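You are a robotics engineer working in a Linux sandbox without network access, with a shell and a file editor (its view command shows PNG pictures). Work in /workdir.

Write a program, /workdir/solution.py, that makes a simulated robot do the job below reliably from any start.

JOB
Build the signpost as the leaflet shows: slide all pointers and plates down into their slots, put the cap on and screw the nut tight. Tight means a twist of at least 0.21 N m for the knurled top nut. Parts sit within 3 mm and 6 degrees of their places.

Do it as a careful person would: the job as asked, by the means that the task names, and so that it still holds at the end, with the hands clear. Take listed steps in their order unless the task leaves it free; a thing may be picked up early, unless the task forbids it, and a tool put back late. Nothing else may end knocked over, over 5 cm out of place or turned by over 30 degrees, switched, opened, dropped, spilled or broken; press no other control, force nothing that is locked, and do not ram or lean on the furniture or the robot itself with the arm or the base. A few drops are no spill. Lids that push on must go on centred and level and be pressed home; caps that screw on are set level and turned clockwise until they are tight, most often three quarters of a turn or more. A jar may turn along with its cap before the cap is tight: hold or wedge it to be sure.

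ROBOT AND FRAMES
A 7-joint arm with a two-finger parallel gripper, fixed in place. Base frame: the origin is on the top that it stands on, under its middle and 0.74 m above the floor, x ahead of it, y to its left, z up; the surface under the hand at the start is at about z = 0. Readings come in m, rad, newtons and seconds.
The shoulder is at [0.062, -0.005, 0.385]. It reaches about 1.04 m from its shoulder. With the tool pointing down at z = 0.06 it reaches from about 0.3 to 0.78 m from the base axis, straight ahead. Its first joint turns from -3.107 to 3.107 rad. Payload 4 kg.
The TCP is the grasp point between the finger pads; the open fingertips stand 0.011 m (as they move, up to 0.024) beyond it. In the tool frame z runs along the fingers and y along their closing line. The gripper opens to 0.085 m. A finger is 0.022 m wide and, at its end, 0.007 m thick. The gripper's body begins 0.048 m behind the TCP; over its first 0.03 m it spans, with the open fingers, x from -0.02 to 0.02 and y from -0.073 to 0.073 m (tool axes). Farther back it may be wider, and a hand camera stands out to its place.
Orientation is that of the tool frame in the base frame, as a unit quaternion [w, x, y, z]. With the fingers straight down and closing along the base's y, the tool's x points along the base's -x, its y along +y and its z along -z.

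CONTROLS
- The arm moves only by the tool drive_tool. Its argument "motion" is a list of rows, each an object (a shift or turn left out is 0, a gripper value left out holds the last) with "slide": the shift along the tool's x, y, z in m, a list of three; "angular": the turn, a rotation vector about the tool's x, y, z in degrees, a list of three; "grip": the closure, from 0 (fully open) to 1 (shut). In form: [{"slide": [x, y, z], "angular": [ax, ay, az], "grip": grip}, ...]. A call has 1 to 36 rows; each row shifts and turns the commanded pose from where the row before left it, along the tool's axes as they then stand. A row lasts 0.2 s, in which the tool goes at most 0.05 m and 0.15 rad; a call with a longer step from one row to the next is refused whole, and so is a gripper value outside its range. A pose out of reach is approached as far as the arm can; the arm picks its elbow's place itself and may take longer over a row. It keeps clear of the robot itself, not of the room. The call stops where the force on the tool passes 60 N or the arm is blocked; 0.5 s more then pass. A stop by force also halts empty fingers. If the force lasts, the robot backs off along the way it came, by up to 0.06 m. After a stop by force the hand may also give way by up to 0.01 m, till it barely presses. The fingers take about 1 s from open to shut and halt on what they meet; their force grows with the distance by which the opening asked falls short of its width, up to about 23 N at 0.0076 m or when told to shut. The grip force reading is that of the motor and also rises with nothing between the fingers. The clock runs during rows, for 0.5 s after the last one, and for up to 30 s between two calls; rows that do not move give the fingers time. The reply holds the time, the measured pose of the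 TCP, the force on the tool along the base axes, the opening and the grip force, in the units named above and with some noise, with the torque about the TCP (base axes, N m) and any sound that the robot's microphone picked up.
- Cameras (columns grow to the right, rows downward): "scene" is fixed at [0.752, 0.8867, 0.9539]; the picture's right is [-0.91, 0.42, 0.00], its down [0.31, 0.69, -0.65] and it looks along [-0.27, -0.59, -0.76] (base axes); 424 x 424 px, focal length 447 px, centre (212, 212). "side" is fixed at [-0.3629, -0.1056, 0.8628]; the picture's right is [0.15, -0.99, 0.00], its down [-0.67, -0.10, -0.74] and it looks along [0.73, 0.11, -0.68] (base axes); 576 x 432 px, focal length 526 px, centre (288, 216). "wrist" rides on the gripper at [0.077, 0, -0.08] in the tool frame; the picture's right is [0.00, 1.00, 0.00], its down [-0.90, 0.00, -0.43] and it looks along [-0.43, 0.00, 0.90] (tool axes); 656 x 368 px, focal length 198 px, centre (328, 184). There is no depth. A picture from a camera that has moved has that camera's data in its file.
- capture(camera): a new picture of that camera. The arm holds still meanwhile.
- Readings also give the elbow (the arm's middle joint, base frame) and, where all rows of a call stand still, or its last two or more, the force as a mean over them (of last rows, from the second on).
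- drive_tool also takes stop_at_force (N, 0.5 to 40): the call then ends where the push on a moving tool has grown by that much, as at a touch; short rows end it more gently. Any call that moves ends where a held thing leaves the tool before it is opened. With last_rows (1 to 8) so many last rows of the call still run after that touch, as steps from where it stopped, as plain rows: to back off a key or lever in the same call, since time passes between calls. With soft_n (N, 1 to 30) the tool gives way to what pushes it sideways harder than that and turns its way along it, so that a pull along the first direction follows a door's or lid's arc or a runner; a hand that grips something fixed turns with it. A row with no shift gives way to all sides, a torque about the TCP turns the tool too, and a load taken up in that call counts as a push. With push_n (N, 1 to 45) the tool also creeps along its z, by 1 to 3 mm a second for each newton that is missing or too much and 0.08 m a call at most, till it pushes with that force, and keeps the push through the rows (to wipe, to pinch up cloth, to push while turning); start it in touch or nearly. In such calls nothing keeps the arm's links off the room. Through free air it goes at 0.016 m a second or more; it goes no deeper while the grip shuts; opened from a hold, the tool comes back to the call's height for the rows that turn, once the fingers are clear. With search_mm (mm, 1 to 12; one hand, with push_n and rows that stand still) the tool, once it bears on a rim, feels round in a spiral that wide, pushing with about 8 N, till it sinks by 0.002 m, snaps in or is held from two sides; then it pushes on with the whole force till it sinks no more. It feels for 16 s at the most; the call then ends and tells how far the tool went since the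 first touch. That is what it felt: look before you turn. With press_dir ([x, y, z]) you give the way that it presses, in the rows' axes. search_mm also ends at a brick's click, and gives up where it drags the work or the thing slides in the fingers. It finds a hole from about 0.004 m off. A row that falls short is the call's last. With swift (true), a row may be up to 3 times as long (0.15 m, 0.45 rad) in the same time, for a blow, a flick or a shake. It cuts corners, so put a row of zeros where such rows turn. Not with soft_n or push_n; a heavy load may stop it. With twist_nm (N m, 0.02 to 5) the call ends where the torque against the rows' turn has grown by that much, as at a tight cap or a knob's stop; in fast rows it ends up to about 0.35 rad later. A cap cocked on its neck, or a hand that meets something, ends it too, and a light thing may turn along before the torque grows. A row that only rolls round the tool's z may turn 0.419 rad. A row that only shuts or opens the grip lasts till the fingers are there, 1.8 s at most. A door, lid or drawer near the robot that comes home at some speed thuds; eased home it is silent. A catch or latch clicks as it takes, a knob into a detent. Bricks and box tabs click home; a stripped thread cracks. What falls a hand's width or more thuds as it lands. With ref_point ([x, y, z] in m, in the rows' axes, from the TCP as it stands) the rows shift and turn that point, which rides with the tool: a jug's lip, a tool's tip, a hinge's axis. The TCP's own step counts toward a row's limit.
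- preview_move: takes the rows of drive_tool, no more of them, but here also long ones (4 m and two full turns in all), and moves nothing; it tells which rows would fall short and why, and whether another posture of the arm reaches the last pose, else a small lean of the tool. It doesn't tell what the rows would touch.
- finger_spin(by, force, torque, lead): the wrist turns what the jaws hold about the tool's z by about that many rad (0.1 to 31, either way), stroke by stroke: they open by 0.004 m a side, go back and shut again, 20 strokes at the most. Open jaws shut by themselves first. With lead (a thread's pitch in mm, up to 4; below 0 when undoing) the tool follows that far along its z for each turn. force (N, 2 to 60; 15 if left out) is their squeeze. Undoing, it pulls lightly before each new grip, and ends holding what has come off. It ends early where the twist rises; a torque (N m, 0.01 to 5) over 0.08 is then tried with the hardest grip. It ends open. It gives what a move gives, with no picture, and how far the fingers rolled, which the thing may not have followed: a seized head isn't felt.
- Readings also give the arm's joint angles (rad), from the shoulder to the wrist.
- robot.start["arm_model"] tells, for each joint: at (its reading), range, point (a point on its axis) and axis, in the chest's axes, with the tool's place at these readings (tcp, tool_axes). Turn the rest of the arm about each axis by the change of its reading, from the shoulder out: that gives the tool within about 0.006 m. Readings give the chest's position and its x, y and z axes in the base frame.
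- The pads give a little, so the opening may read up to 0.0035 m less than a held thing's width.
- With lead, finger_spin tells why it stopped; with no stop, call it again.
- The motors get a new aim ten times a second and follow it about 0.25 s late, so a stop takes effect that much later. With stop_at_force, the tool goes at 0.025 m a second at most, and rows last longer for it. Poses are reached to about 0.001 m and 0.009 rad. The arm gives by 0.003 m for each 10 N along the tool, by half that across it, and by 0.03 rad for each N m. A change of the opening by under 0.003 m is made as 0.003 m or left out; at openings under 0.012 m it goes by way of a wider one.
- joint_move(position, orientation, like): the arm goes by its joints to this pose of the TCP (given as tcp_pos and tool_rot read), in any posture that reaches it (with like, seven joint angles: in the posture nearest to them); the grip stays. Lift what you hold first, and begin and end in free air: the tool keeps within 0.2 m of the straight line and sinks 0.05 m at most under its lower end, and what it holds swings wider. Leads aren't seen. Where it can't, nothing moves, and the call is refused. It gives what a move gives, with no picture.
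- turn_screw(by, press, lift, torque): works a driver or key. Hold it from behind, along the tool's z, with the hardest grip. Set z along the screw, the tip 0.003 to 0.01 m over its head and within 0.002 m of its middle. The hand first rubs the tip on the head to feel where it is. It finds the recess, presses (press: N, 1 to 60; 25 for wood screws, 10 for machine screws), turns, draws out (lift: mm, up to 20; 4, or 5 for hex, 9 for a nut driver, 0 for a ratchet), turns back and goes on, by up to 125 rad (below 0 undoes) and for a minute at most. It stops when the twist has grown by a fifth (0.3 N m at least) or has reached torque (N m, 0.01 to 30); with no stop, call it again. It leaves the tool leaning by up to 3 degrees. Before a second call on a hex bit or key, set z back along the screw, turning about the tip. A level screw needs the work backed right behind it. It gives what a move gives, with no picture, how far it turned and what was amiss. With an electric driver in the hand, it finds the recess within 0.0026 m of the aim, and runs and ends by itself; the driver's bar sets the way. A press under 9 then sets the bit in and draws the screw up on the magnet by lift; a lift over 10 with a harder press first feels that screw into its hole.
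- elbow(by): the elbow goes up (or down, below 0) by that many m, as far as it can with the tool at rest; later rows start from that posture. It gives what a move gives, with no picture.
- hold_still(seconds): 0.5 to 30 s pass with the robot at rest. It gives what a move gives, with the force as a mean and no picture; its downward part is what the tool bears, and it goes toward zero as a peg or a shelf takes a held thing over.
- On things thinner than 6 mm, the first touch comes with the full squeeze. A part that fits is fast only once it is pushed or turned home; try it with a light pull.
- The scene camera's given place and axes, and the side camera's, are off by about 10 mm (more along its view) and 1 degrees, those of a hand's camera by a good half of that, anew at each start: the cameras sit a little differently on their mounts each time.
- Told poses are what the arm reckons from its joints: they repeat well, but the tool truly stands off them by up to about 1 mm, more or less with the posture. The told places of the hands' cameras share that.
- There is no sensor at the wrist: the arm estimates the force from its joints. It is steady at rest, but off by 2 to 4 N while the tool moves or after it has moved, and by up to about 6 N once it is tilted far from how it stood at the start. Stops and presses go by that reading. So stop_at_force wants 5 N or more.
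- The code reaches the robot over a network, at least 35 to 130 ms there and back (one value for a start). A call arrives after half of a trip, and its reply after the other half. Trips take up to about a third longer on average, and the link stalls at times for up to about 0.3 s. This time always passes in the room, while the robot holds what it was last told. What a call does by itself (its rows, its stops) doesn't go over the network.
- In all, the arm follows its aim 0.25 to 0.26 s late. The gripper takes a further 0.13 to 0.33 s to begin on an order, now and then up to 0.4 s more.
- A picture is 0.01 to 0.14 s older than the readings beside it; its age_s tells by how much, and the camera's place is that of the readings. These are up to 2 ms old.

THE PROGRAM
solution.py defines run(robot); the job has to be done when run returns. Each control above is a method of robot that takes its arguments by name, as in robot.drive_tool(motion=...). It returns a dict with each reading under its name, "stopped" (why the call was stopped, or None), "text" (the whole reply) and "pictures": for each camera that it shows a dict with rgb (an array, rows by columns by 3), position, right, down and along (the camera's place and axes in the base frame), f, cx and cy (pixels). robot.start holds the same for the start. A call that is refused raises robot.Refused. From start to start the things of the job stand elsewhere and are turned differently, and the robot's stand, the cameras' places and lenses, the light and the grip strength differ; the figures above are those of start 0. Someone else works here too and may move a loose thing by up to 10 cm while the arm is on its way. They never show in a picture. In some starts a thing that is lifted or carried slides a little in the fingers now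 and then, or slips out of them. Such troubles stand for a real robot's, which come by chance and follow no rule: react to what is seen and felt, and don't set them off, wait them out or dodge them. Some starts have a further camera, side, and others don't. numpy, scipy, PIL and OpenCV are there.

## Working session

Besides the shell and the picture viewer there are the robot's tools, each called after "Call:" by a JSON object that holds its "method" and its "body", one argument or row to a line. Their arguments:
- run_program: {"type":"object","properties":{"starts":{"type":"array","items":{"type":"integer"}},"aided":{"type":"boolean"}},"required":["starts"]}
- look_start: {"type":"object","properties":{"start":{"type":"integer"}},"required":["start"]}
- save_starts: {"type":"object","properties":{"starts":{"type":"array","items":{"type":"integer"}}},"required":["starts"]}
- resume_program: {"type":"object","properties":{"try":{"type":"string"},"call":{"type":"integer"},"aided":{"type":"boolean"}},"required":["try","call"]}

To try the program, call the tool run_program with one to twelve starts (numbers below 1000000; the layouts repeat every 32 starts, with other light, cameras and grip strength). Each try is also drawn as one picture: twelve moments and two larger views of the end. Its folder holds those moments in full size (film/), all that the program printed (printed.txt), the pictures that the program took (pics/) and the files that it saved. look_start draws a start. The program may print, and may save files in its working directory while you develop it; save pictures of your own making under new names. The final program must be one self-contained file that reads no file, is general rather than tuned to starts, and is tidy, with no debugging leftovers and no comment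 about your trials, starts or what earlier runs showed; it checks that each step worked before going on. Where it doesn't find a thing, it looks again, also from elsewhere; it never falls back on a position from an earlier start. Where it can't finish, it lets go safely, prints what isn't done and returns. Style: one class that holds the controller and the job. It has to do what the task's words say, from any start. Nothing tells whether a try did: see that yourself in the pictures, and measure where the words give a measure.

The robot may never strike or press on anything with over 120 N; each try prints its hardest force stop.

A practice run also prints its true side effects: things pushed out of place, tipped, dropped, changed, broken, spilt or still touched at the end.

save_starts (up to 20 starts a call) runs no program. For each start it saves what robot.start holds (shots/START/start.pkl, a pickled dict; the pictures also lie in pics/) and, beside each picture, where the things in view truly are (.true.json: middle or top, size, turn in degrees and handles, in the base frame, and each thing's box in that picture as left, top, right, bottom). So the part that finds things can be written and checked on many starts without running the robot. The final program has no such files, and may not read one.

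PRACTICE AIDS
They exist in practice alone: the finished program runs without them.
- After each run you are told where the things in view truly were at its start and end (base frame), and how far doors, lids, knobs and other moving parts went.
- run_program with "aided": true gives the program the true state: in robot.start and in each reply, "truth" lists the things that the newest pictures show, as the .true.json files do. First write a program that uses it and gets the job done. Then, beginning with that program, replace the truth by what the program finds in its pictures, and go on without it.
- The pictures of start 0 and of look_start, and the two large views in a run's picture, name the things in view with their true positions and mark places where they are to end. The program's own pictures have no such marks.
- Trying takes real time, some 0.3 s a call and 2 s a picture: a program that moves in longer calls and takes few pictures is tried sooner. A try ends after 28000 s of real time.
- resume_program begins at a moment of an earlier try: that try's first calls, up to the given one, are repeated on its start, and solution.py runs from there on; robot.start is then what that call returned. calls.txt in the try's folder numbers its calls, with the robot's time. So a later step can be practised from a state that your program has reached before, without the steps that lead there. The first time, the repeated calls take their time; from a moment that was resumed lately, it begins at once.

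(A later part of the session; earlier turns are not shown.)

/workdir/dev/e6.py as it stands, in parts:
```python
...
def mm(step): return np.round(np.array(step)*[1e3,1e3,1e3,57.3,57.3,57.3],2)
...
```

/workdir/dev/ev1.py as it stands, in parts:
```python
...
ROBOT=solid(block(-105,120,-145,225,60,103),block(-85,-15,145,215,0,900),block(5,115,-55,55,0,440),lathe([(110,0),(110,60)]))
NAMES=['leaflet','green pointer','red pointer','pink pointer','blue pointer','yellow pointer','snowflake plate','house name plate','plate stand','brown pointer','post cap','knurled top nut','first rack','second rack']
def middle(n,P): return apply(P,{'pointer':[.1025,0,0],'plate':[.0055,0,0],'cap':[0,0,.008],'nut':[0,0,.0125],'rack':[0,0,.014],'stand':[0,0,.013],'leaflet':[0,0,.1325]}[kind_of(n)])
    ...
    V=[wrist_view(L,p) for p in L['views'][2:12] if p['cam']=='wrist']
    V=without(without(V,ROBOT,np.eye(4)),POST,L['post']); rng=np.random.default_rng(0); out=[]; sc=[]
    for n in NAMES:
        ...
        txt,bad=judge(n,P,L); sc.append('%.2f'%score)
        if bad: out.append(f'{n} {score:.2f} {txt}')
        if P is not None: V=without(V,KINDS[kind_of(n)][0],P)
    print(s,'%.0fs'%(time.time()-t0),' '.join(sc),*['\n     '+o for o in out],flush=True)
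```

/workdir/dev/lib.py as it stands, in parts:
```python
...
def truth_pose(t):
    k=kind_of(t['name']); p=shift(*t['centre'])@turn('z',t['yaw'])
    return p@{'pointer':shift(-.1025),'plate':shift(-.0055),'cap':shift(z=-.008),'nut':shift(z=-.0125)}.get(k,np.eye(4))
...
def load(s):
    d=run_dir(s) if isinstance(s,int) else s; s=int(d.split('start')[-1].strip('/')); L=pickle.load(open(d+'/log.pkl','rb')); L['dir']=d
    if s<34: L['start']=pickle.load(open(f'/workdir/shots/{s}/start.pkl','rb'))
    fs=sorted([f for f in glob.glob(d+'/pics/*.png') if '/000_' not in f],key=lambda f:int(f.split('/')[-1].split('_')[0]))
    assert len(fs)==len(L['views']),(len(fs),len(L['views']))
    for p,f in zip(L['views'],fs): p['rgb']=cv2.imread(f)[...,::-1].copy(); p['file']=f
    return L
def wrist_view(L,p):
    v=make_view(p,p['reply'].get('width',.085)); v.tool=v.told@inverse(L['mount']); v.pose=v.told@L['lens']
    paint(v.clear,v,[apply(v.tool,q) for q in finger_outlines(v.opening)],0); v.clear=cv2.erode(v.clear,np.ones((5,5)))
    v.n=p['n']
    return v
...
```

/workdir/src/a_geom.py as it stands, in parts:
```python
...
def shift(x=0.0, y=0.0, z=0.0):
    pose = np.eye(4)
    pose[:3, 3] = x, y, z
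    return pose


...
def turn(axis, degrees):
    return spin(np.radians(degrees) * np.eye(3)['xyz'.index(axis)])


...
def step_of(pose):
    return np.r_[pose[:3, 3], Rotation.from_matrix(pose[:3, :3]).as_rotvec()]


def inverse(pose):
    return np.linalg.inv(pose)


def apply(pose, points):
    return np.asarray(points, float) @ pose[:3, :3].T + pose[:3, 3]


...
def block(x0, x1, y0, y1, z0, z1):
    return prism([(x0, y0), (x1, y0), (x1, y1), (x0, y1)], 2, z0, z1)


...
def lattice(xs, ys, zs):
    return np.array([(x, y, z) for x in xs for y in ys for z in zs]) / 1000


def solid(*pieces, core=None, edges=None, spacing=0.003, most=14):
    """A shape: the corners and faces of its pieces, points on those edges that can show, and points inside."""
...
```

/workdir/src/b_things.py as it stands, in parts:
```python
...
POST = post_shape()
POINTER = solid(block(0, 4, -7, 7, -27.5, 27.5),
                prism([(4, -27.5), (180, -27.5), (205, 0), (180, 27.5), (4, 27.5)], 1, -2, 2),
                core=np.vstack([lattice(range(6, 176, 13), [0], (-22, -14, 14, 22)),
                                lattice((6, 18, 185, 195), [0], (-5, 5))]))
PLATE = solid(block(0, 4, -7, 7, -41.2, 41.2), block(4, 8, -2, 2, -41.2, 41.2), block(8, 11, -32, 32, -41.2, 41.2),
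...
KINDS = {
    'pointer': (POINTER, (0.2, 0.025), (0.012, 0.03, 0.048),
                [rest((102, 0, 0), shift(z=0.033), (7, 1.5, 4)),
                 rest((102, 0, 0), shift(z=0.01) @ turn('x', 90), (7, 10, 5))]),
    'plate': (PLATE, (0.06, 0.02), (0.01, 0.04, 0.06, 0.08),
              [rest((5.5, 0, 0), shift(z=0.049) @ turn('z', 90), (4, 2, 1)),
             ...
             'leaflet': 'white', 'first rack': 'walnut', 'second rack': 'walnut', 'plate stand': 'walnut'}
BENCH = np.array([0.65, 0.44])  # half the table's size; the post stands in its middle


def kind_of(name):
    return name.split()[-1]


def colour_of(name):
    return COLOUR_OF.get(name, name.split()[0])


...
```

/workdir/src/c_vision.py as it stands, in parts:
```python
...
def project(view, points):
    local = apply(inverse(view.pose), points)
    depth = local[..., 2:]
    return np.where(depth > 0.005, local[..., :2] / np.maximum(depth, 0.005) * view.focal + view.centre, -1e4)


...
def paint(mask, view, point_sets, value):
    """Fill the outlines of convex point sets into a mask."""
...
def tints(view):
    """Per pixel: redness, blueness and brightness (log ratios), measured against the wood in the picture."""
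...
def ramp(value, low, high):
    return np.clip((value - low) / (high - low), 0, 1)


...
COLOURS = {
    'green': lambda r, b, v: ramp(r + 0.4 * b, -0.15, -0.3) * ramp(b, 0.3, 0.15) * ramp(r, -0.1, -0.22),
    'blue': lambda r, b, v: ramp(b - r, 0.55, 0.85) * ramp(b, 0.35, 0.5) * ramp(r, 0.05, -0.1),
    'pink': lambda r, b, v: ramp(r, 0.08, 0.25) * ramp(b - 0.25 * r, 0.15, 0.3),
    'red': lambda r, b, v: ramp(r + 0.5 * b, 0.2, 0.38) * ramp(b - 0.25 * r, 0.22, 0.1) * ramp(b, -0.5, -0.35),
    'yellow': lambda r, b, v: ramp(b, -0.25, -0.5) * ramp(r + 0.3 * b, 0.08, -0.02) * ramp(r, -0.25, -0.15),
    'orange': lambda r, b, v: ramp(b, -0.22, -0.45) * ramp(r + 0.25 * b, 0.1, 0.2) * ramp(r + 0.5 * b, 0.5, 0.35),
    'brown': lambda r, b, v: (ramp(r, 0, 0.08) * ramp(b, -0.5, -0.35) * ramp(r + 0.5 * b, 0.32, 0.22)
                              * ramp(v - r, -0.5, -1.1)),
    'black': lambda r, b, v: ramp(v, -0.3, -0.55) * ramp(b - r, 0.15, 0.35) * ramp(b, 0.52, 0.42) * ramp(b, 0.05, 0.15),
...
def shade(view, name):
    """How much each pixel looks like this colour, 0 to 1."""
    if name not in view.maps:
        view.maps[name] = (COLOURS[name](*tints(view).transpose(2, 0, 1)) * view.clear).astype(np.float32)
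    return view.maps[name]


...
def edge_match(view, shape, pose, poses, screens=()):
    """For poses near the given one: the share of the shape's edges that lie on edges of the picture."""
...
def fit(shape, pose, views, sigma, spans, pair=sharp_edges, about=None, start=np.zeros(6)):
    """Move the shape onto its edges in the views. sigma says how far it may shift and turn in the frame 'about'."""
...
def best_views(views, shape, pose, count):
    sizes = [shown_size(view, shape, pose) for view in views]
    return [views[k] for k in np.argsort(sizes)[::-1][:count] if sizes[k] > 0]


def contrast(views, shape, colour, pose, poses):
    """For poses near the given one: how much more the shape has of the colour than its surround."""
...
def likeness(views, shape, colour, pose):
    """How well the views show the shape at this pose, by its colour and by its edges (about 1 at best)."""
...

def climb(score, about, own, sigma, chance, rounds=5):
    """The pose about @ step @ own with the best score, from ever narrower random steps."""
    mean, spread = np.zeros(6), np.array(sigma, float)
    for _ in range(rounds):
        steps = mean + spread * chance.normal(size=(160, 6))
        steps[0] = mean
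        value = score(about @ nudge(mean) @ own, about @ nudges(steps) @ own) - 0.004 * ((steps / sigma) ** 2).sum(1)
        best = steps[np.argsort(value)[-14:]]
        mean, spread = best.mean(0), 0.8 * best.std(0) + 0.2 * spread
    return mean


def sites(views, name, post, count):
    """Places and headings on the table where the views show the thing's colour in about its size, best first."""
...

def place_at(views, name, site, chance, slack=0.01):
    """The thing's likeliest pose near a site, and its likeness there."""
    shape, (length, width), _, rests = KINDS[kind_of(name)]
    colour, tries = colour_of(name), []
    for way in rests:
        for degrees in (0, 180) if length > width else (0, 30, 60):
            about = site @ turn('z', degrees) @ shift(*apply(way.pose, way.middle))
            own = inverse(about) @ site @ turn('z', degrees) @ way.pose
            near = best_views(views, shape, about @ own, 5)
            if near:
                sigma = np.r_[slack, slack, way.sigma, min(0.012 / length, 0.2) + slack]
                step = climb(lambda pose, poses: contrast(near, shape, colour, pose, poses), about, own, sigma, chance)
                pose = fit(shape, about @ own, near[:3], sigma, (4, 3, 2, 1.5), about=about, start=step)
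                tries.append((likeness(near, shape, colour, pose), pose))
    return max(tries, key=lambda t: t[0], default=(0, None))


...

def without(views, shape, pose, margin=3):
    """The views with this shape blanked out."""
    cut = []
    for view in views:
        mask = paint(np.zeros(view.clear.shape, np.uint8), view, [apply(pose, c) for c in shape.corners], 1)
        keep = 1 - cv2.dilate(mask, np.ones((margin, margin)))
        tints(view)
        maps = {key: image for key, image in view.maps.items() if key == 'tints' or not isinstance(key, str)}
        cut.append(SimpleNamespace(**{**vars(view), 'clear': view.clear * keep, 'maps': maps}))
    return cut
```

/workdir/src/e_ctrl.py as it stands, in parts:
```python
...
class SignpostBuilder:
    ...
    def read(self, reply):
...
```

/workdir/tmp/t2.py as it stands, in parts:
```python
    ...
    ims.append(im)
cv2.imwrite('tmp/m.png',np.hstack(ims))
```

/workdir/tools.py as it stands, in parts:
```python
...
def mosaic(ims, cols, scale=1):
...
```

```bash
cd /workdir; cat > tmp/t.py <<'E'
__name__='x'; exec(open('dev/ev1.py').read())
ims=[]
for s in (0,1,2,3,25,14):
    L=load(s); V=[wrist_view(L,p) for p in L['views'][2:12] if p['cam']=='wrist']
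    V=without(without(V,ROBOT,np.eye(4)),POST,L['post'])
    t=L['truth']['brown pointer']; P=truth_pose(t)
    if t['tilt']>45: P=P@turn('x',90)
    near=best_views(V,POINTER,P,5)
    print(s,t['tilt'],contrast(near,POINTER,'brown',P,P[None]),[round(edge_match(v,POINTER,P,P[None])[0],2) for v in near],[round(np.linalg.norm(x[:2,3]-t['centre'][:2]),2) for x in sites(V,'brown pointer',L['post'],8)])
    for v in near[:3]:
        c=project(v,np.array(t['centre'])).astype(int); x0=int(np.clip(c[0]-75,0,506)); y0=int(np.clip(c[1]-60,0,248))
        ims+=[v.rgb[y0:y0+120,x0:x0+150,::-1].astype(np.uint8),cv2.cvtColor((shade(v,'brown')[y0:y0+120,x0:x0+150]*255).astype(np.uint8),8)]
cv2.imwrite('tmp/m.png',mosaic(ims,6,1.8))
E
python tmp/t.py
```

```text
0 0 [0.24232616] [np.float64(0.61), np.float64(0.23), np.float64(0.47), np.float64(0.49)] [np.float64(1.0), np.float64(0.03), np.float64(0.29), np.float64(0.28), np.float64(0.31), np.float64(0.35), np.float64(0.29), np.float64(0.28)]
1 0 [0.30858088] [np.float64(0.43), np.float64(0.26), np.float64(0.31), np.float64(0.38), np.float64(0.4)] [np.float64(0.21), np.float64(0.22), np.float64(0.27), np.float64(0.25), np.float64(0.22), np.float64(1.06), np.float64(0.03), np.float64(1.06)]
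2 0 [0.48529818] [np.float64(0.5), np.float64(0.57), np.float64(0.51), np.float64(0.39), np.float64(0.45)] [np.float64(0.39), np.float64(0.46), np.float64(0.42), np.float64(0.5), np.float64(0.46), np.float64(0.82), np.float64(0.82), np.float64(0.45)]
3 90 [0.51247201] [np.float64(0.56), np.float64(0.66), np.float64(0.58), np.float64(0.61), np.float64(0.7)] [np.float64(0.25), np.float64(1.05), np.float64(0.23), np.float64(0.23), np.float64(0.25), np.float64(1.06), np.float64(0.28), np.float64(0.29)]
25 0 [0.34007271] [np.float64(0.45), np.float64(0.49), np.float64(0.48), np.float64(0.38), np.float64(0.44)] [np.float64(0.21), np.float64(0.25), np.float64(1.08), np.float64(0.29), np.float64(0.2), np.float64(0.06), np.float64(1.08), np.float64(0.35)]
14 7 [0.37000596] [np.float64(0.34), np.float64(0.39), np.float64(0.52), np.float64(0.42), np.float64(0.3)] [np.float64(0.5), np.float64(0.02), np.float64(0.51), np.float64(0.49), np.float64(0.41), np.float64(0.51), np.float64(0.09), np.float64(0.21)]
```

View /workdir/tmp/m.png

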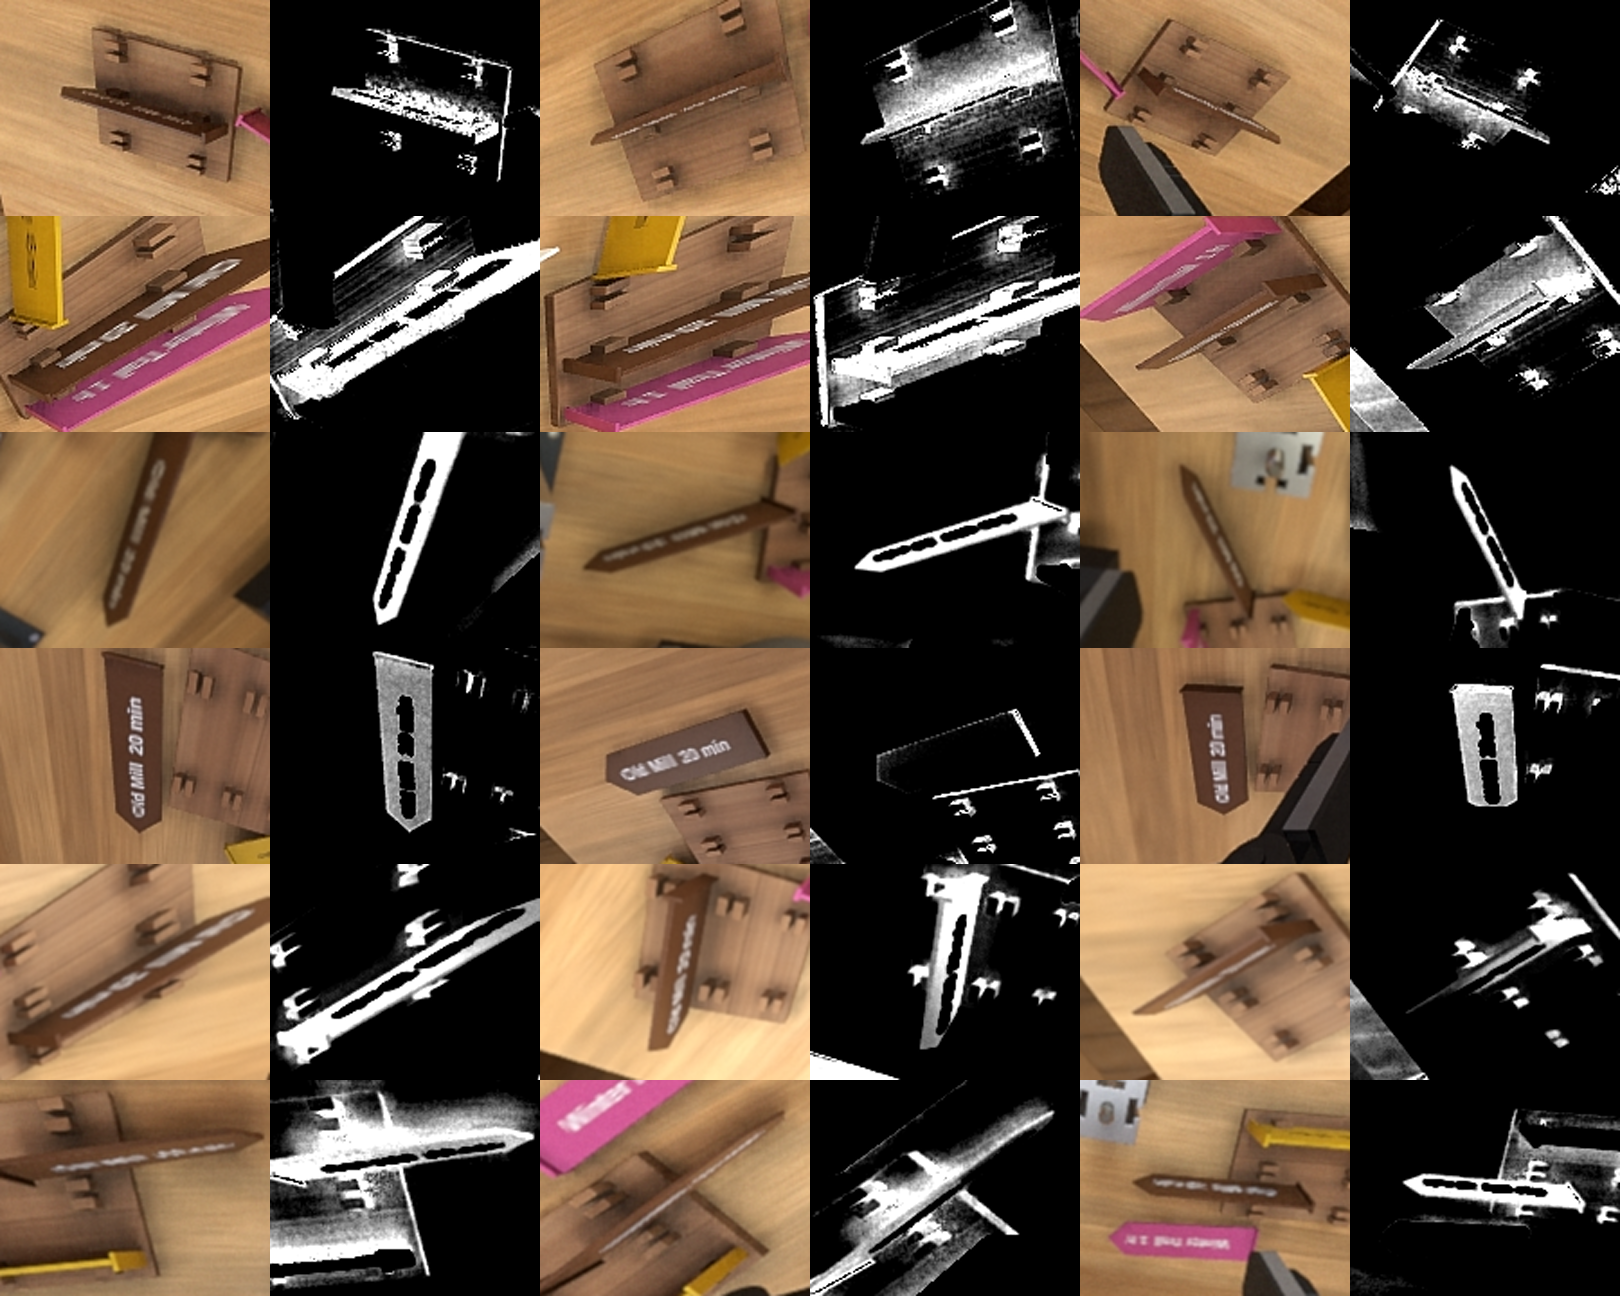

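```bash
cd /workdir; python - <<'E'
s=open('src/c_vision.py').read()
s=s.replace('''        view.maps[name] = (COLOURS[name](*tints(view).transpose(2, 0, 1)) * view.clear).astype(np.float32)
    return view.maps[name]
''','''        like = COLOURS[name](*tints(view).transpose(2, 0, 1))
        if name == 'brown':                     # brown wood is all around, but only the pointer bears letters
            like = 0.5 * like + 2 * brown_lettering(view)
        view.maps[name] = (like * view.clear).astype(np.float32)
    return view.maps[name]


def brown_lettering(view):
    """How much each pixel looks like white print on a dark, warm ground."""
    red, blue, bright = cv2.GaussianBlur(tints(view), (0, 0), 0.7).transpose(2, 0, 1)
    disc = cv2.getStructuringElement(cv2.MORPH_ELLIPSE, (13, 13))
    paler, brighter = (cv2.morphologyEx(level, cv2.MORPH_TOPHAT, disc) for level in (blue - red, bright))
    ground = cv2.morphologyEx(red, cv2.MORPH_CLOSE, disc)
    return (ramp(paler, 0.1, 0.3) * ramp(brighter, 0.15, 0.4) * ramp(bright - brighter, -0.35, -0.55)
            * ramp(ground, 0, 0.06) * ramp(ground, 0.45, 0.35) * ramp(blue - red, -0.15, 0.05))
''')
s=s.replace("""    'brown': lambda r, b, v: (ramp(r, 0, 0.08) * ramp(b, -0.5, -0.35) * ramp(r + 0.5 * b, 0.32, 0.22)
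                              * ramp(v - r, -0.5, -1.1)),""","""    'brown': lambda r, b, v: (ramp(r, -0.05, 0.03) * ramp(b, -0.5, -0.35) * ramp(r + 0.5 * b, 0.32, 0.22)
                              * ramp(v - r, -0.4, -1.1)),""")
s=s.replace('''def without(views, shape, pose, margin=3):
    """The views with this shape blanked out."""
    cut = []
    for view in views:
        mask = paint(np.zeros(view.clear.shape, np.uint8), view, [apply(pose, c) for c in shape.corners], 1)
        keep = 1 - cv2.dilate(mask, np.ones((margin, margin)))
''','''def without(views, shape, pose, outside=False):
    """The views with this shape blanked out, or all that lies outside it."""
    cut = []
    for view in views:
        mask = paint(np.zeros(view.clear.shape, np.uint8), view, [apply(pose, c) for c in shape.corners], 1)
        keep = 1 - cv2.dilate(1 - mask if outside else mask, np.ones((3, 3)))
''')
open('src/c_vision.py','w').write(s)
s=open('src/b_things.py').read()
s=s.replace('''core=np.vstack([lattice(range(6, 176, 13), [0], (-22, -14, 14, 22)),
                                lattice((6, 18, 185, 195), [0], (-5, 5))]))''','''core=np.vstack([lattice(range(6, 176, 13), [0], (-22, -14, 14, 22)),
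                                lattice(range(6, 200, 9), [0], [0])]))''')
s=s.replace('''BENCH = np.array([0.65, 0.44])  # half the table's size; the post stands in its middle
''','''BENCH = np.array([0.65, 0.44])  # half the table's size; the post stands in its middle
BENCH_TOP = solid(block(-650, 650, -440, 440, -1, 0))
''')
open('src/b_things.py','w').write(s)
s=open('dev/ev1.py').read()
s=s.replace("""    V=without(without(V,ROBOT,np.eye(4)),POST,L['post']); rng""","""    V=without(without(V,ROBOT,np.eye(4)),POST,L['post']); rng""").replace("        if P is not None: V=without(V,KINDS[kind_of(n)][0],P)\n","        if P is not None: V=without(V,KINDS[kind_of(n)][0],P)\n        if n=='leaflet': V=without(V,BENCH_TOP,L['post'],True)\n")
open('dev/ev1.py','w').write(s)
s=open('tmp/t.py').read()
s=s.replace("POST,L['post'])\n","POST,L['post']); V=without(V,BENCH_TOP,L['post'],True)\n").replace("*255).astype","*120).clip(0,255).astype").replace("[round(np.linalg.norm(x[:2,3]-t['centre'][:2]),2) for","[float(round(np.linalg.norm(x[:2,3]-t['centre'][:2]),2)) for").replace("[round(edge_match(v,POINTER,P,P[None])[0],2) for v in near],","")
open('tmp/t.py','w').write(s)
E
python tmp/t.py
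```

```text
0 0 [0.35275062] [0.28, 0.03, 0.23, 0.05, 0.35, 0.1, 0.8, 0.75]
1 0 [0.42050351] [0.01, 0.06, 0.25, 0.08, 0.73, 0.27, 0.18, 0.13]
2 0 [0.62491742] [0.01, 0.06, 0.09, 0.18, 0.56, 0.21, 0.17, 0.16]
3 90 [0.51304202] [0.03, 0.04, 0.1, 0.5]
25 0 [0.4213872] [0.03, 0.05, 0.37, 0.1, 0.44, 0.79, 0.81, 0.86]
14 7 [0.61361897] [0.01, 0.08, 0.06, 0.2, 0.41, 0.12, 0.49, 0.45]
```

View /workdir/tmp/m.png

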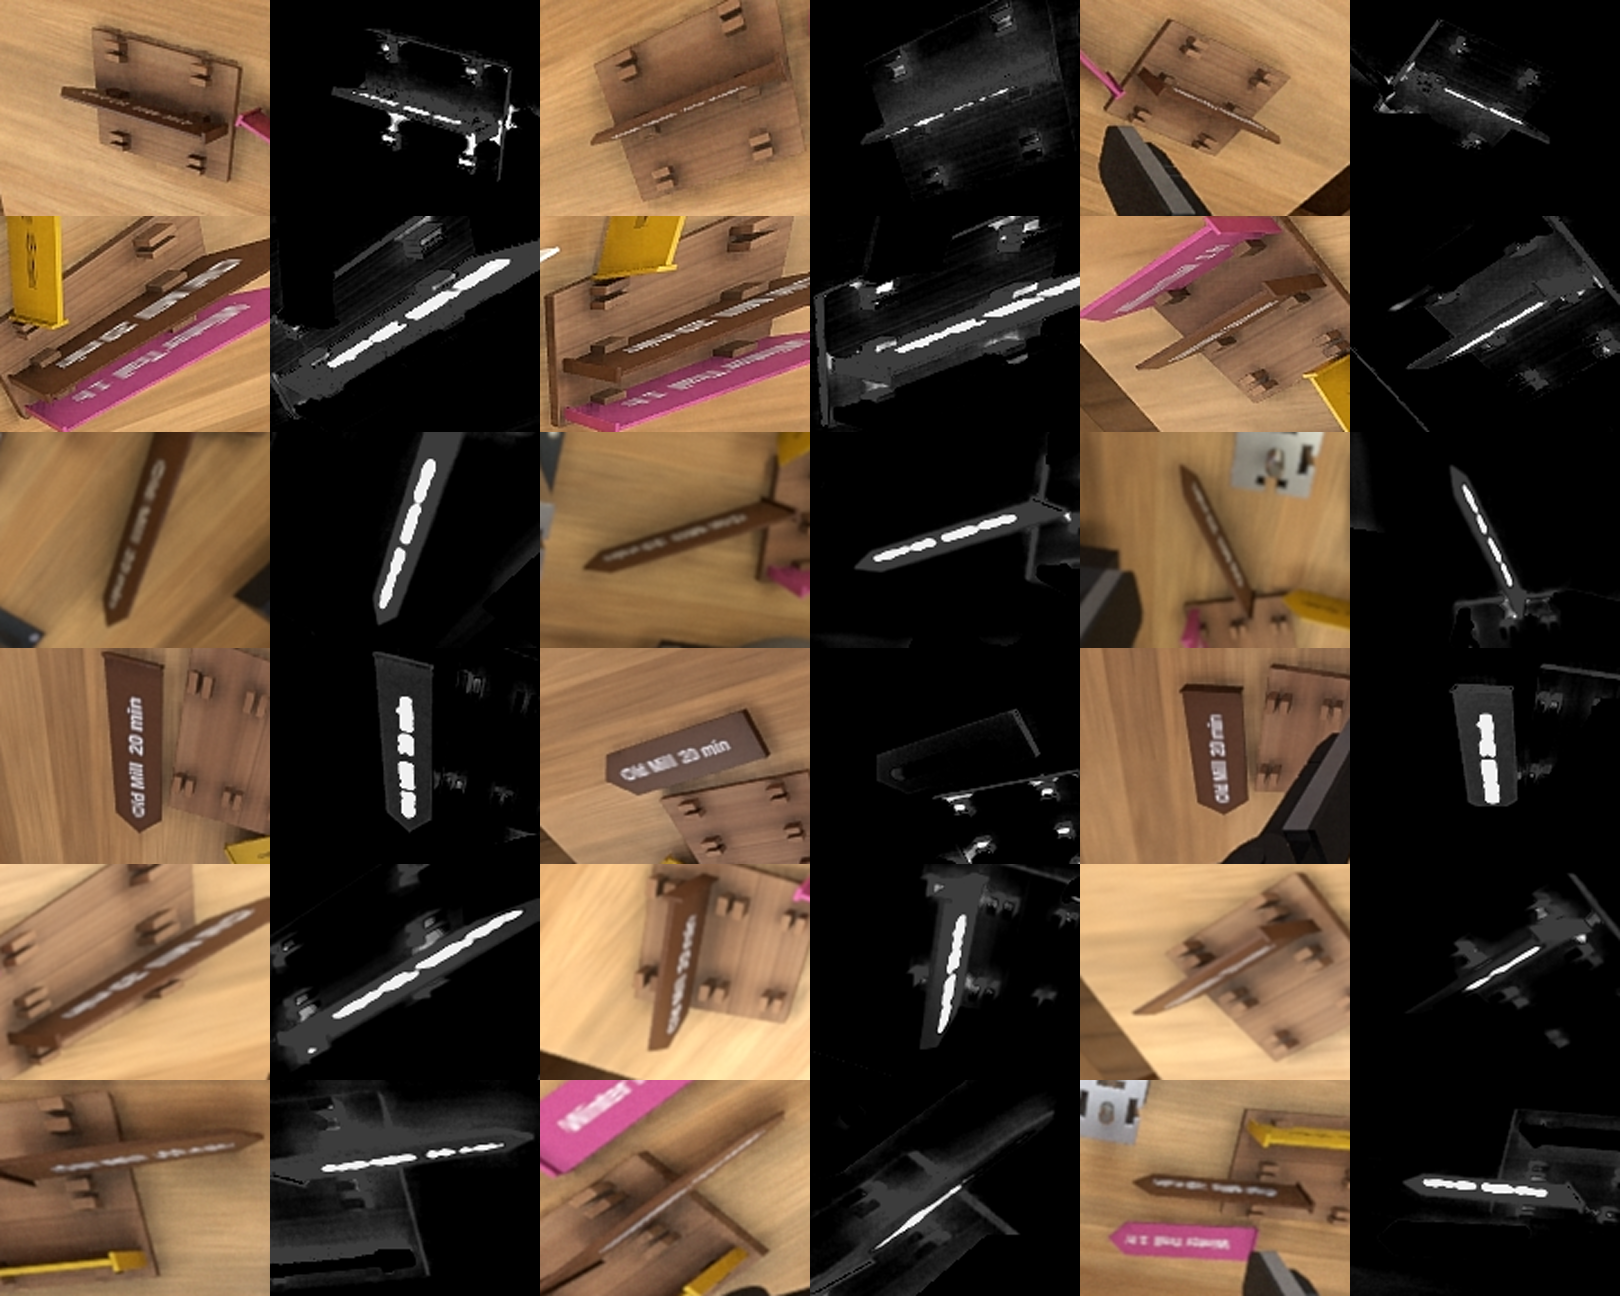

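```bash
cd /workdir; python - <<'E'
s=open('src/c_vision.py').read()
s=s.replace("def place_at(views, name, site, chance, slack=0.01):","def place_at(views, name, site, chance):")
s=s.replace("sigma = np.r_[slack, slack, way.sigma, min(0.012 / length, 0.2) + slack]","sigma = np.r_[0.006 + 0.07 * length, 0.008 + 0.25 * width, way.sigma, 0.08 + 0.8 * width ** 2 / length + 0.004 / length]")
s=s.replace("def climb(score, about, own, sigma, chance, rounds=5):","def climb(score, about, own, sigma, chance, rounds=6):")
open('src/c_vision.py','w').write(s)
E
export OMP_NUM_THREADS=1 OPENBLAS_NUM_THREADS=1; python dev/ev1.py "range(0,16)" > tmp/a.txt & python dev/ev1.py "range(16,32)" > tmp/b.txt; wait; cat tmp/a.txt tmp/b.txt
```

```text
0 18s 0.76 0.66 0.85 0.66 0.71 0.70 0.70 0.54 0.75 0.39 0.86 0.83 0.54 0.46 
     green pointer 0.66 d=[5. 3. 4.] yaw=1 tilt=1/0 
     snowflake plate 0.70 d=[-7.  5. -4.] yaw=-180 tilt=0/0
1 18s 0.70 0.74 0.81 0.64 0.70 0.81 0.59 0.67 0.55 0.53 0.77 0.76 0.65 0.49
2 18s 0.80 0.71 0.57 0.58 0.72 0.78 0.55 0.62 0.61 0.69 0.79 0.69 0.53 0.50 
     red pointer 0.57 d=[-3.  0. -7.] yaw=-1 tilt=2/0 
     pink pointer 0.58 d=[-6. 16. -9.] yaw=-179 tilt=1/0 
     second rack 0.50 d=[-9. -0. -0.] yaw=-0 tilt=0/0
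3 16s 0.49 0.79 0.70 0.73 0.69 0.81 0.61 0.65 0.82 0.59 0.86 0.83 0.52 0.44 
     leaflet 0.49 d=[-22.  21.  -1.] yaw=-0 tilt=0/0
4 17s 0.38 0.77 0.81 0.78 0.73 0.79 0.72 0.68 0.62 0.42 0.89 0.86 0.59 0.55 
     leaflet 0.38 d=[  8. -11.  -1.] yaw=-5 tilt=0/0 
     house name plate 0.68 d=[-491.  281.  -43.] yaw=-147 tilt=88/0 
     brown pointer 0.42 d=[ 3. 33. -3.] yaw=-180 tilt=0/0 
     second rack 0.55 d=[-8.  1. -0.] yaw=1 tilt=0/0
5 16s 0.78 0.79 0.81 0.74 0.74 0.54 0.74 0.25 0.66 0.44 0.85 0.76 0.57 0.50 
     snowflake plate 0.74 d=[ 5.  4. -4.] yaw=-179 tilt=1/0 
     house name plate 0.25 d=[-465.  316.  -43.] yaw=-82 tilt=90/0
6 17s 0.88 0.58 0.69 0.64 0.61 0.81 0.69 0.43 0.64 0.44 0.81 0.77 0.51 0.47 
     snowflake plate 0.69 d=[-2. -8. -3.] yaw=179 tilt=1/0 
     house name plate 0.43 d=[175. 101. -42.] yaw=-144 tilt=88/0 
     brown pointer 0.44 d=[25. 12. 23.] yaw=-2 tilt=0/104
7 17s 0.40 0.77 0.66 0.61 0.59 0.81 0.61 0.58 0.64 0.36 0.75 0.76 0.60 0.51 
     leaflet 0.40 d=[17.  3. -0.] yaw=-11 tilt=0/0 
     snowflake plate 0.61 d=[-9. -3. -4.] yaw=177 tilt=0/0 
     house name plate 0.58 d=[ 350. -274.  -43.] yaw=66 tilt=90/0 
     brown pointer 0.36 d=[-0. -8. -6.] yaw=-0 tilt=2/0
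8 16s 0.32 0.79 0.66 0.72 0.69 0.71 0.72 0.71 0.69 0.61 0.82 0.76 0.48 0.49 
     leaflet 0.32 d=[-5. 38. -1.] yaw=-12 tilt=0/0
9 18s 0.47 0.64 0.72 0.64 0.78 0.62 0.53 0.49 0.56 0.56 0.76 0.70 0.57 0.48 
     leaflet 0.47 d=[-0. 41. -0.] yaw=1 tilt=0/0 
     house name plate 0.49 d=[ 319. -663.  -43.] yaw=162 tilt=90/0 
     brown pointer 0.56 d=[-3. -6.  2.] yaw=1 tilt=1/0
10 19s 0.64 0.65 0.77 0.73 0.71 0.75 0.74 0.49 0.68 0.71 0.85 0.73 0.56 0.48 
     leaflet 0.64 d=[-1. -9. -1.] yaw=-1 tilt=0/0 
     house name plate 0.49 d=[-156.  196.  -48.] yaw=-66 tilt=93/0 
     first rack 0.56 d=[-5.  4.  0.] yaw=0 tilt=0/0
11 17s 0.79 0.69 0.66 0.58 0.72 0.78 0.71 0.48 0.64 0.69 0.87 0.72 0.51 0.46
12 14s 0.78 0.76 0.72 0.48 0.82 0.70 0.79 0.39 0.64 0.51 0.90 0.70 0.66 0.48 
     red pointer 0.72 d=[3. 0. 6.] yaw=0 tilt=1/0 
     pink pointer 0.48 d=[-1. 20. -4.] yaw=180 tilt=2/0 
     house name plate 0.39 d=[-437.  261.  -43.] yaw=78 tilt=90/0
14 15s 0.80 0.72 0.54 0.73 0.55 0.67 0.66 0.54 0.59 0.60 0.84 0.75 0.54 0.42 
     house name plate 0.54 d=[183. 101. -44.] yaw=-66 tilt=91/0
15 15s 0.81 0.76 0.74 0.71 0.70 0.63 0.66 0.68 0.59 0.62 0.83 0.73 0.52 0.50
16 17s 0.56 0.67 0.51 0.53 0.66 0.66 0.73 0.46 0.69 0.45 0.74 0.77 0.57 0.42 
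     leaflet 0.56 d=[134. -68.  -0.] yaw=2 tilt=0/0 
     green pointer 0.67 d=[-4.  1. -5.] yaw=0 tilt=87/82 
     red pointer 0.51 d=[-2.  5.  3.] yaw=-0 tilt=88/90 
     snowflake plate 0.73 d=[-9. -2. -2.] yaw=-176 tilt=0/0 
     house name plate 0.46 d=[ 468. -635.  -43.] yaw=-142 tilt=90/0 
     brown pointer 0.45 d=[ 3. -0. -6.] yaw=-1 tilt=1/0
17 18s 0.52 0.70 0.78 0.63 0.78 0.69 0.72 0.67 0.59 0.75 0.87 0.75 0.50 0.48 
     leaflet 0.52 d=[-8.  8. -1.] yaw=0 tilt=0/0 
     red pointer 0.78 d=[-4.  6.  5.] yaw=-0 tilt=1/0 
     house name plate 0.67 d=[545. 169. -43.] yaw=-141 tilt=89/0
18 18s 0.72 0.65 0.62 0.57 0.56 0.79 0.64 0.61 0.58 0.35 0.73 0.74 0.51 0.46 
     red pointer 0.62 d=[ 4. -5. -2.] yaw=1 tilt=1/0 
     brown pointer 0.35 d=[-29.  17.  -9.] yaw=175 tilt=1/0
19 18s 0.50 0.58 0.73 0.67 0.72 0.83 0.71 0.67 0.52 0.33 0.83 0.73 0.48 0.44 
     leaflet 0.50 d=[ -8. -16.  -1.] yaw=-4 tilt=0/0 
     red pointer 0.73 d=[-2. -4.  4.] yaw=1 tilt=1/0 
     house name plate 0.67 d=[-137.  490.  -42.] yaw=85 tilt=90/0 
     plate stand 0.52 d=[55. 98.  0.] yaw=-2 tilt=0/0 
     brown pointer 0.33 d=[-56. -76.  20.] yaw=-4 tilt=3/83
20 17s 0.52 0.67 0.75 0.83 0.66 0.84 0.74 0.64 0.69 0.54 0.78 0.77 0.53 0.53 
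     red pointer 0.75 d=[ 4. -3. -4.] yaw=-2 tilt=4/7
21 17s 0.63 0.67 0.72 0.59 0.60 0.81 0.74 0.55 0.72 0.44 0.86 0.67 0.52 0.51 
     house name plate 0.55 d=[ 108. -486.  -45.] yaw=-83 tilt=90/0 
     first rack 0.52 d=[-8. -2.  0.] yaw=-0 tilt=0/0
22 18s 0.31 0.74 0.78 0.68 0.67 0.81 0.70 0.71 0.69 0.63 0.85 0.82 0.54 0.48 
     leaflet 0.31 d=[-23. -14.  -0.] yaw=-11 tilt=0/0 
     snowflake plate 0.70 d=[ 5.  2. -2.] yaw=-179 tilt=0/0 
     first rack 0.54 d=[-1.  6.  0.] yaw=0 tilt=0/0
23 17s 0.71 0.68 0.72 0.70 0.64 0.84 0.69 0.63 0.74 0.50 0.83 0.81 0.53 0.50
24 18s 0.77 0.74 0.76 0.66 0.66 0.58 0.64 0.48 0.66 0.64 0.86 0.83 0.58 0.55 
     house name plate 0.48 d=[-349.  325.  -43.] yaw=148 tilt=91/0
25 17s 0.42 0.77 0.67 0.72 0.63 0.82 0.72 0.49 0.65 0.43 0.84 0.70 0.50 0.46 
     leaflet 0.42 d=[26. 19. -0.] yaw=1 tilt=0/0 
     snowflake plate 0.72 d=[-2.  7. -1.] yaw=176 tilt=0/0 
     house name plate 0.49 d=[-246. -715.  -43.] yaw=163 tilt=90/0 
     brown pointer 0.43 d=[-17. -36.  -4.] yaw=-180 tilt=1/0 
     second rack 0.46 d=[-5. -7. -0.] yaw=1 tilt=0/0
26 17s 0.68 0.67 0.73 0.80 0.61 0.70 0.72 0.33 0.68 0.56 0.87 0.77 0.60 0.49 
     snowflake plate 0.72 d=[ 2. -8. -3.] yaw=180 tilt=0/0 
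     house name plate 0.33 d=[402. 328. -43.] yaw=157 tilt=91/0
27 17s 0.58 0.64 0.79 0.76 0.65 0.79 0.72 0.56 0.63 0.43 0.86 0.70 0.46 0.39 
     leaflet 0.58 d=[14. -1. -0.] yaw=-1 tilt=0/0 
     snowflake plate 0.72 d=[ 0.  8. -3.] yaw=-177 tilt=0/0 
     house name plate 0.56 d=[-342. -412.  -42.] yaw=83 tilt=90/0
28 14s 0.68 0.76 0.75 0.74 0.75 0.75 0.77 0.66 0.72 0.52 0.85 0.81 0.54 0.45
29 15s 0.74 0.73 0.71 0.70 0.66 0.78 0.65 0.51 0.73 0.55 0.84 0.79 0.63 0.48
30 15s 0.73 0.75 0.69 0.68 0.55 0.79 0.71 0.53 0.76 0.21 0.76 0.72 0.50 0.51 
     brown pointer 0.21 d=[-395.  665.  -27.] yaw=-156 tilt=93/0
31 16s 0.78 0.70 0.81 0.63 0.54 0.53 0.52 0.55 0.70 0.46 0.80 0.77 0.54 0.51 
     pink pointer 0.63 d=[ 1. -4. -4.] yaw=0 tilt=1/0 
     blue pointer 0.54 d=[-6. -2.  2.] yaw=1 tilt=1/0 
     yellow pointer 0.53 d=[5. 3. 3.] yaw=1 tilt=2/0 
     house name plate 0.55 d=[-93. 479. -45.] yaw=-91 tilt=90/0
```

```bash
cd /workdir; python - <<'E'
s=open('dev/ev1.py').read()
s=s.replace("        if bad: out.append(f'{n} {score:.2f} {txt}')","""        if bad and 'rack' not in n:
            t=L['truth'][n]; Q=truth_pose(t)@(shift(z=-.1325) if n=='leaflet' else shift(z=-.013) if n=='plate stand' else turn('x',90) if t['tilt']>45 else np.eye(4)); sh=KINDS[kind_of(n)][0]
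            near=best_views(V,sh,Q,5); Q2=fit(sh,Q,near[:3],np.array([.003,.003,.003,.05,.05,.05]),(4,3,2,1.5))
            txt+=' | truth %.2f fit %.2f %s'%(likeness(near,sh,colour_of(n),Q),likeness(near,sh,colour_of(n),Q2),mm(step_of(inverse(Q)@Q2)).round(0))
        if bad: out.append(f'{n} {score:.2f} {txt}')""")
open('dev/ev1.py','w').write(s)
E
export OMP_NUM_THREADS=1 OPENBLAS_NUM_THREADS=1; python dev/ev1.py "(0,2,4,5,6,7)" > tmp/a.txt & python dev/ev1.py "(8,16,18,19,25,30)" > tmp/b.txt; wait; cat tmp/a.txt tmp/b.txt
```

```text
0 16s 0.76 0.66 0.85 0.66 0.71 0.70 0.70 0.54 0.75 0.39 0.86 0.83 0.54 0.46 
     green pointer 0.66 d=[5. 3. 4.] yaw=1 tilt=1/0 | truth 0.72 fit 0.74 [-1. -0. -1.  1.  0.  1.] 
     snowflake plate 0.70 d=[-7.  5. -4.] yaw=-180 tilt=0/0 | truth 0.68 fit 0.69 [ 0.  1.  0.  0. -0.  0.]
2 16s 0.80 0.71 0.57 0.58 0.72 0.78 0.55 0.62 0.61 0.69 0.79 0.69 0.53 0.50 
     red pointer 0.57 d=[-3.  0. -7.] yaw=-1 tilt=2/0 | truth 0.43 fit 0.55 [ 1.  3. -0.  1. -1. -1.] 
     pink pointer 0.58 d=[-6. 16. -9.] yaw=-179 tilt=1/0 | truth 0.54 fit 0.57 [ 0.  2. -1. -1.  2. -1.] 
     second rack 0.50 d=[-9. -0. -0.] yaw=-0 tilt=0/0
4 16s 0.38 0.77 0.81 0.78 0.73 0.79 0.72 0.68 0.62 0.42 0.89 0.86 0.59 0.55 
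     leaflet 0.38 d=[  8. -11.  -1.] yaw=-5 tilt=0/0 | truth 0.65 fit 0.81 [ 0.  1. -1. -3. -0.  0.] 
     house name plate 0.68 d=[-491.  281.  -43.] yaw=-147 tilt=88/0 | truth 0.56 fit 0.56 [-1.  0. -1.  1.  1.  0.] 
     brown pointer 0.42 d=[ 3. 33. -3.] yaw=-180 tilt=0/0 | truth 0.44 fit 0.48 [-0. -2. -1. -0.  0.  1.] 
     second rack 0.55 d=[-8.  1. -0.] yaw=1 tilt=0/0
5 16s 0.78 0.79 0.81 0.74 0.74 0.54 0.74 0.25 0.66 0.44 0.85 0.76 0.57 0.50 
     snowflake plate 0.74 d=[ 5.  4. -4.] yaw=-179 tilt=1/0 | truth 0.61 fit 0.74 [-1.  2. -2.  0.  0. -0.] 
     house name plate 0.25 d=[-465.  316.  -43.] yaw=-82 tilt=90/0 | truth 0.35 fit 0.36 [-1.  2. -1.  0.  1.  1.]
6 16s 0.88 0.58 0.69 0.64 0.61 0.81 0.69 0.43 0.64 0.44 0.81 0.77 0.51 0.47 
     snowflake plate 0.69 d=[-2. -8. -3.] yaw=179 tilt=1/0 | truth 0.68 fit 0.69 [-1. -2. -1.  0.  1. -1.] 
     house name plate 0.43 d=[175. 101. -42.] yaw=-144 tilt=88/0 | truth 0.37 fit 0.39 [ 1. -2. -2. -0. -1. -1.] 
     brown pointer 0.44 d=[25. 12. 23.] yaw=-2 tilt=0/104 | truth 0.42 fit 0.48 [-1. -1. -1.  0. -0. -1.]
7 14s 0.40 0.77 0.66 0.61 0.59 0.81 0.61 0.58 0.64 0.36 0.75 0.76 0.60 0.51 
     leaflet 0.40 d=[17.  3. -0.] yaw=-11 tilt=0/0 | truth 0.66 fit 0.68 [ 1. -0. -1. -1. -0. -0.] 
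     snowflake plate 0.61 d=[-9. -3. -4.] yaw=177 tilt=0/0 | truth 0.60 fit 0.61 [ 1.  1. -1. -0.  1. -1.] 
     house name plate 0.58 d=[ 350. -274.  -43.] yaw=66 tilt=90/0 | truth 0.54 fit 0.58 [ 1.  1. -0. -1.  2. -1.] 
     brown pointer 0.36 d=[-0. -8. -6.] yaw=-0 tilt=2/0 | truth 0.39 fit 0.44 [-2.  1. -0. -1.  0.  0.]
8 16s 0.32 0.79 0.66 0.72 0.69 0.71 0.72 0.71 0.69 0.61 0.82 0.76 0.48 0.49 
     leaflet 0.32 d=[-5. 38. -1.] yaw=-12 tilt=0/0 | truth 0.54 fit 0.77 [-1.  1. -0. -3. -0.  1.]
16 15s 0.56 0.67 0.51 0.53 0.66 0.66 0.73 0.46 0.69 0.45 0.74 0.77 0.57 0.42 
     leaflet 0.56 d=[134. -68.  -0.] yaw=2 tilt=0/0 | truth 0.58 fit 0.58 [ 1. -0. -0. -0.  0.  1.] 
     green pointer 0.67 d=[-4.  1. -5.] yaw=0 tilt=87/82 | truth 0.49 fit 0.57 [-3.  1.  0.  0. -0. -0.] 
     red pointer 0.51 d=[-2.  5.  3.] yaw=-0 tilt=88/90 | truth 0.42 fit 0.51 [-2.  0.  1. -0. -1. -1.] 
     snowflake plate 0.73 d=[-9. -2. -2.] yaw=-176 tilt=0/0 | truth 0.70 fit 0.70 [ 1. -0. -1.  0.  1.  1.] 
     house name plate 0.46 d=[ 468. -635.  -43.] yaw=-142 tilt=90/0 | truth 0.29 fit 0.29 [ 0. -1. -1.  1.  1.  1.] 
     brown pointer 0.45 d=[ 3. -0. -6.] yaw=-1 tilt=1/0 | truth 0.40 fit 0.47 [-1. -1. -2.  0.  0. -1.]
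18 15s 0.72 0.65 0.62 0.57 0.56 0.79 0.64 0.61 0.58 0.35 0.73 0.74 0.51 0.46 
     red pointer 0.62 d=[ 4. -5. -2.] yaw=1 tilt=1/0 | truth 0.56 fit 0.61 [ 3. -3.  0. -0. -0. -0.] 
     brown pointer 0.35 d=[-29.  17.  -9.] yaw=175 tilt=1/0 | truth 0.29 fit 0.43 [-1. -3. -0.  1.  1. -1.]Traceback (most recent call last):
  File "/workdir/dev/ev1.py", line 26, in <module>
    near=best_views(V,sh,Q,5); Q2=fit(sh,Q,near[:3],np.array([.003,.003,.003,.05,.05,.05]),(4,3,2,1.5))
                                  ~~~^^^^^^^^^^^^^^^^^^^^^^^^^^^^^^^^^^^^^^^^^^^^^^^^^^^^^^^^^^^^^^^^^^
  File "<string>", line 451, in fit
ValueError: need at least one array to concatenate
```

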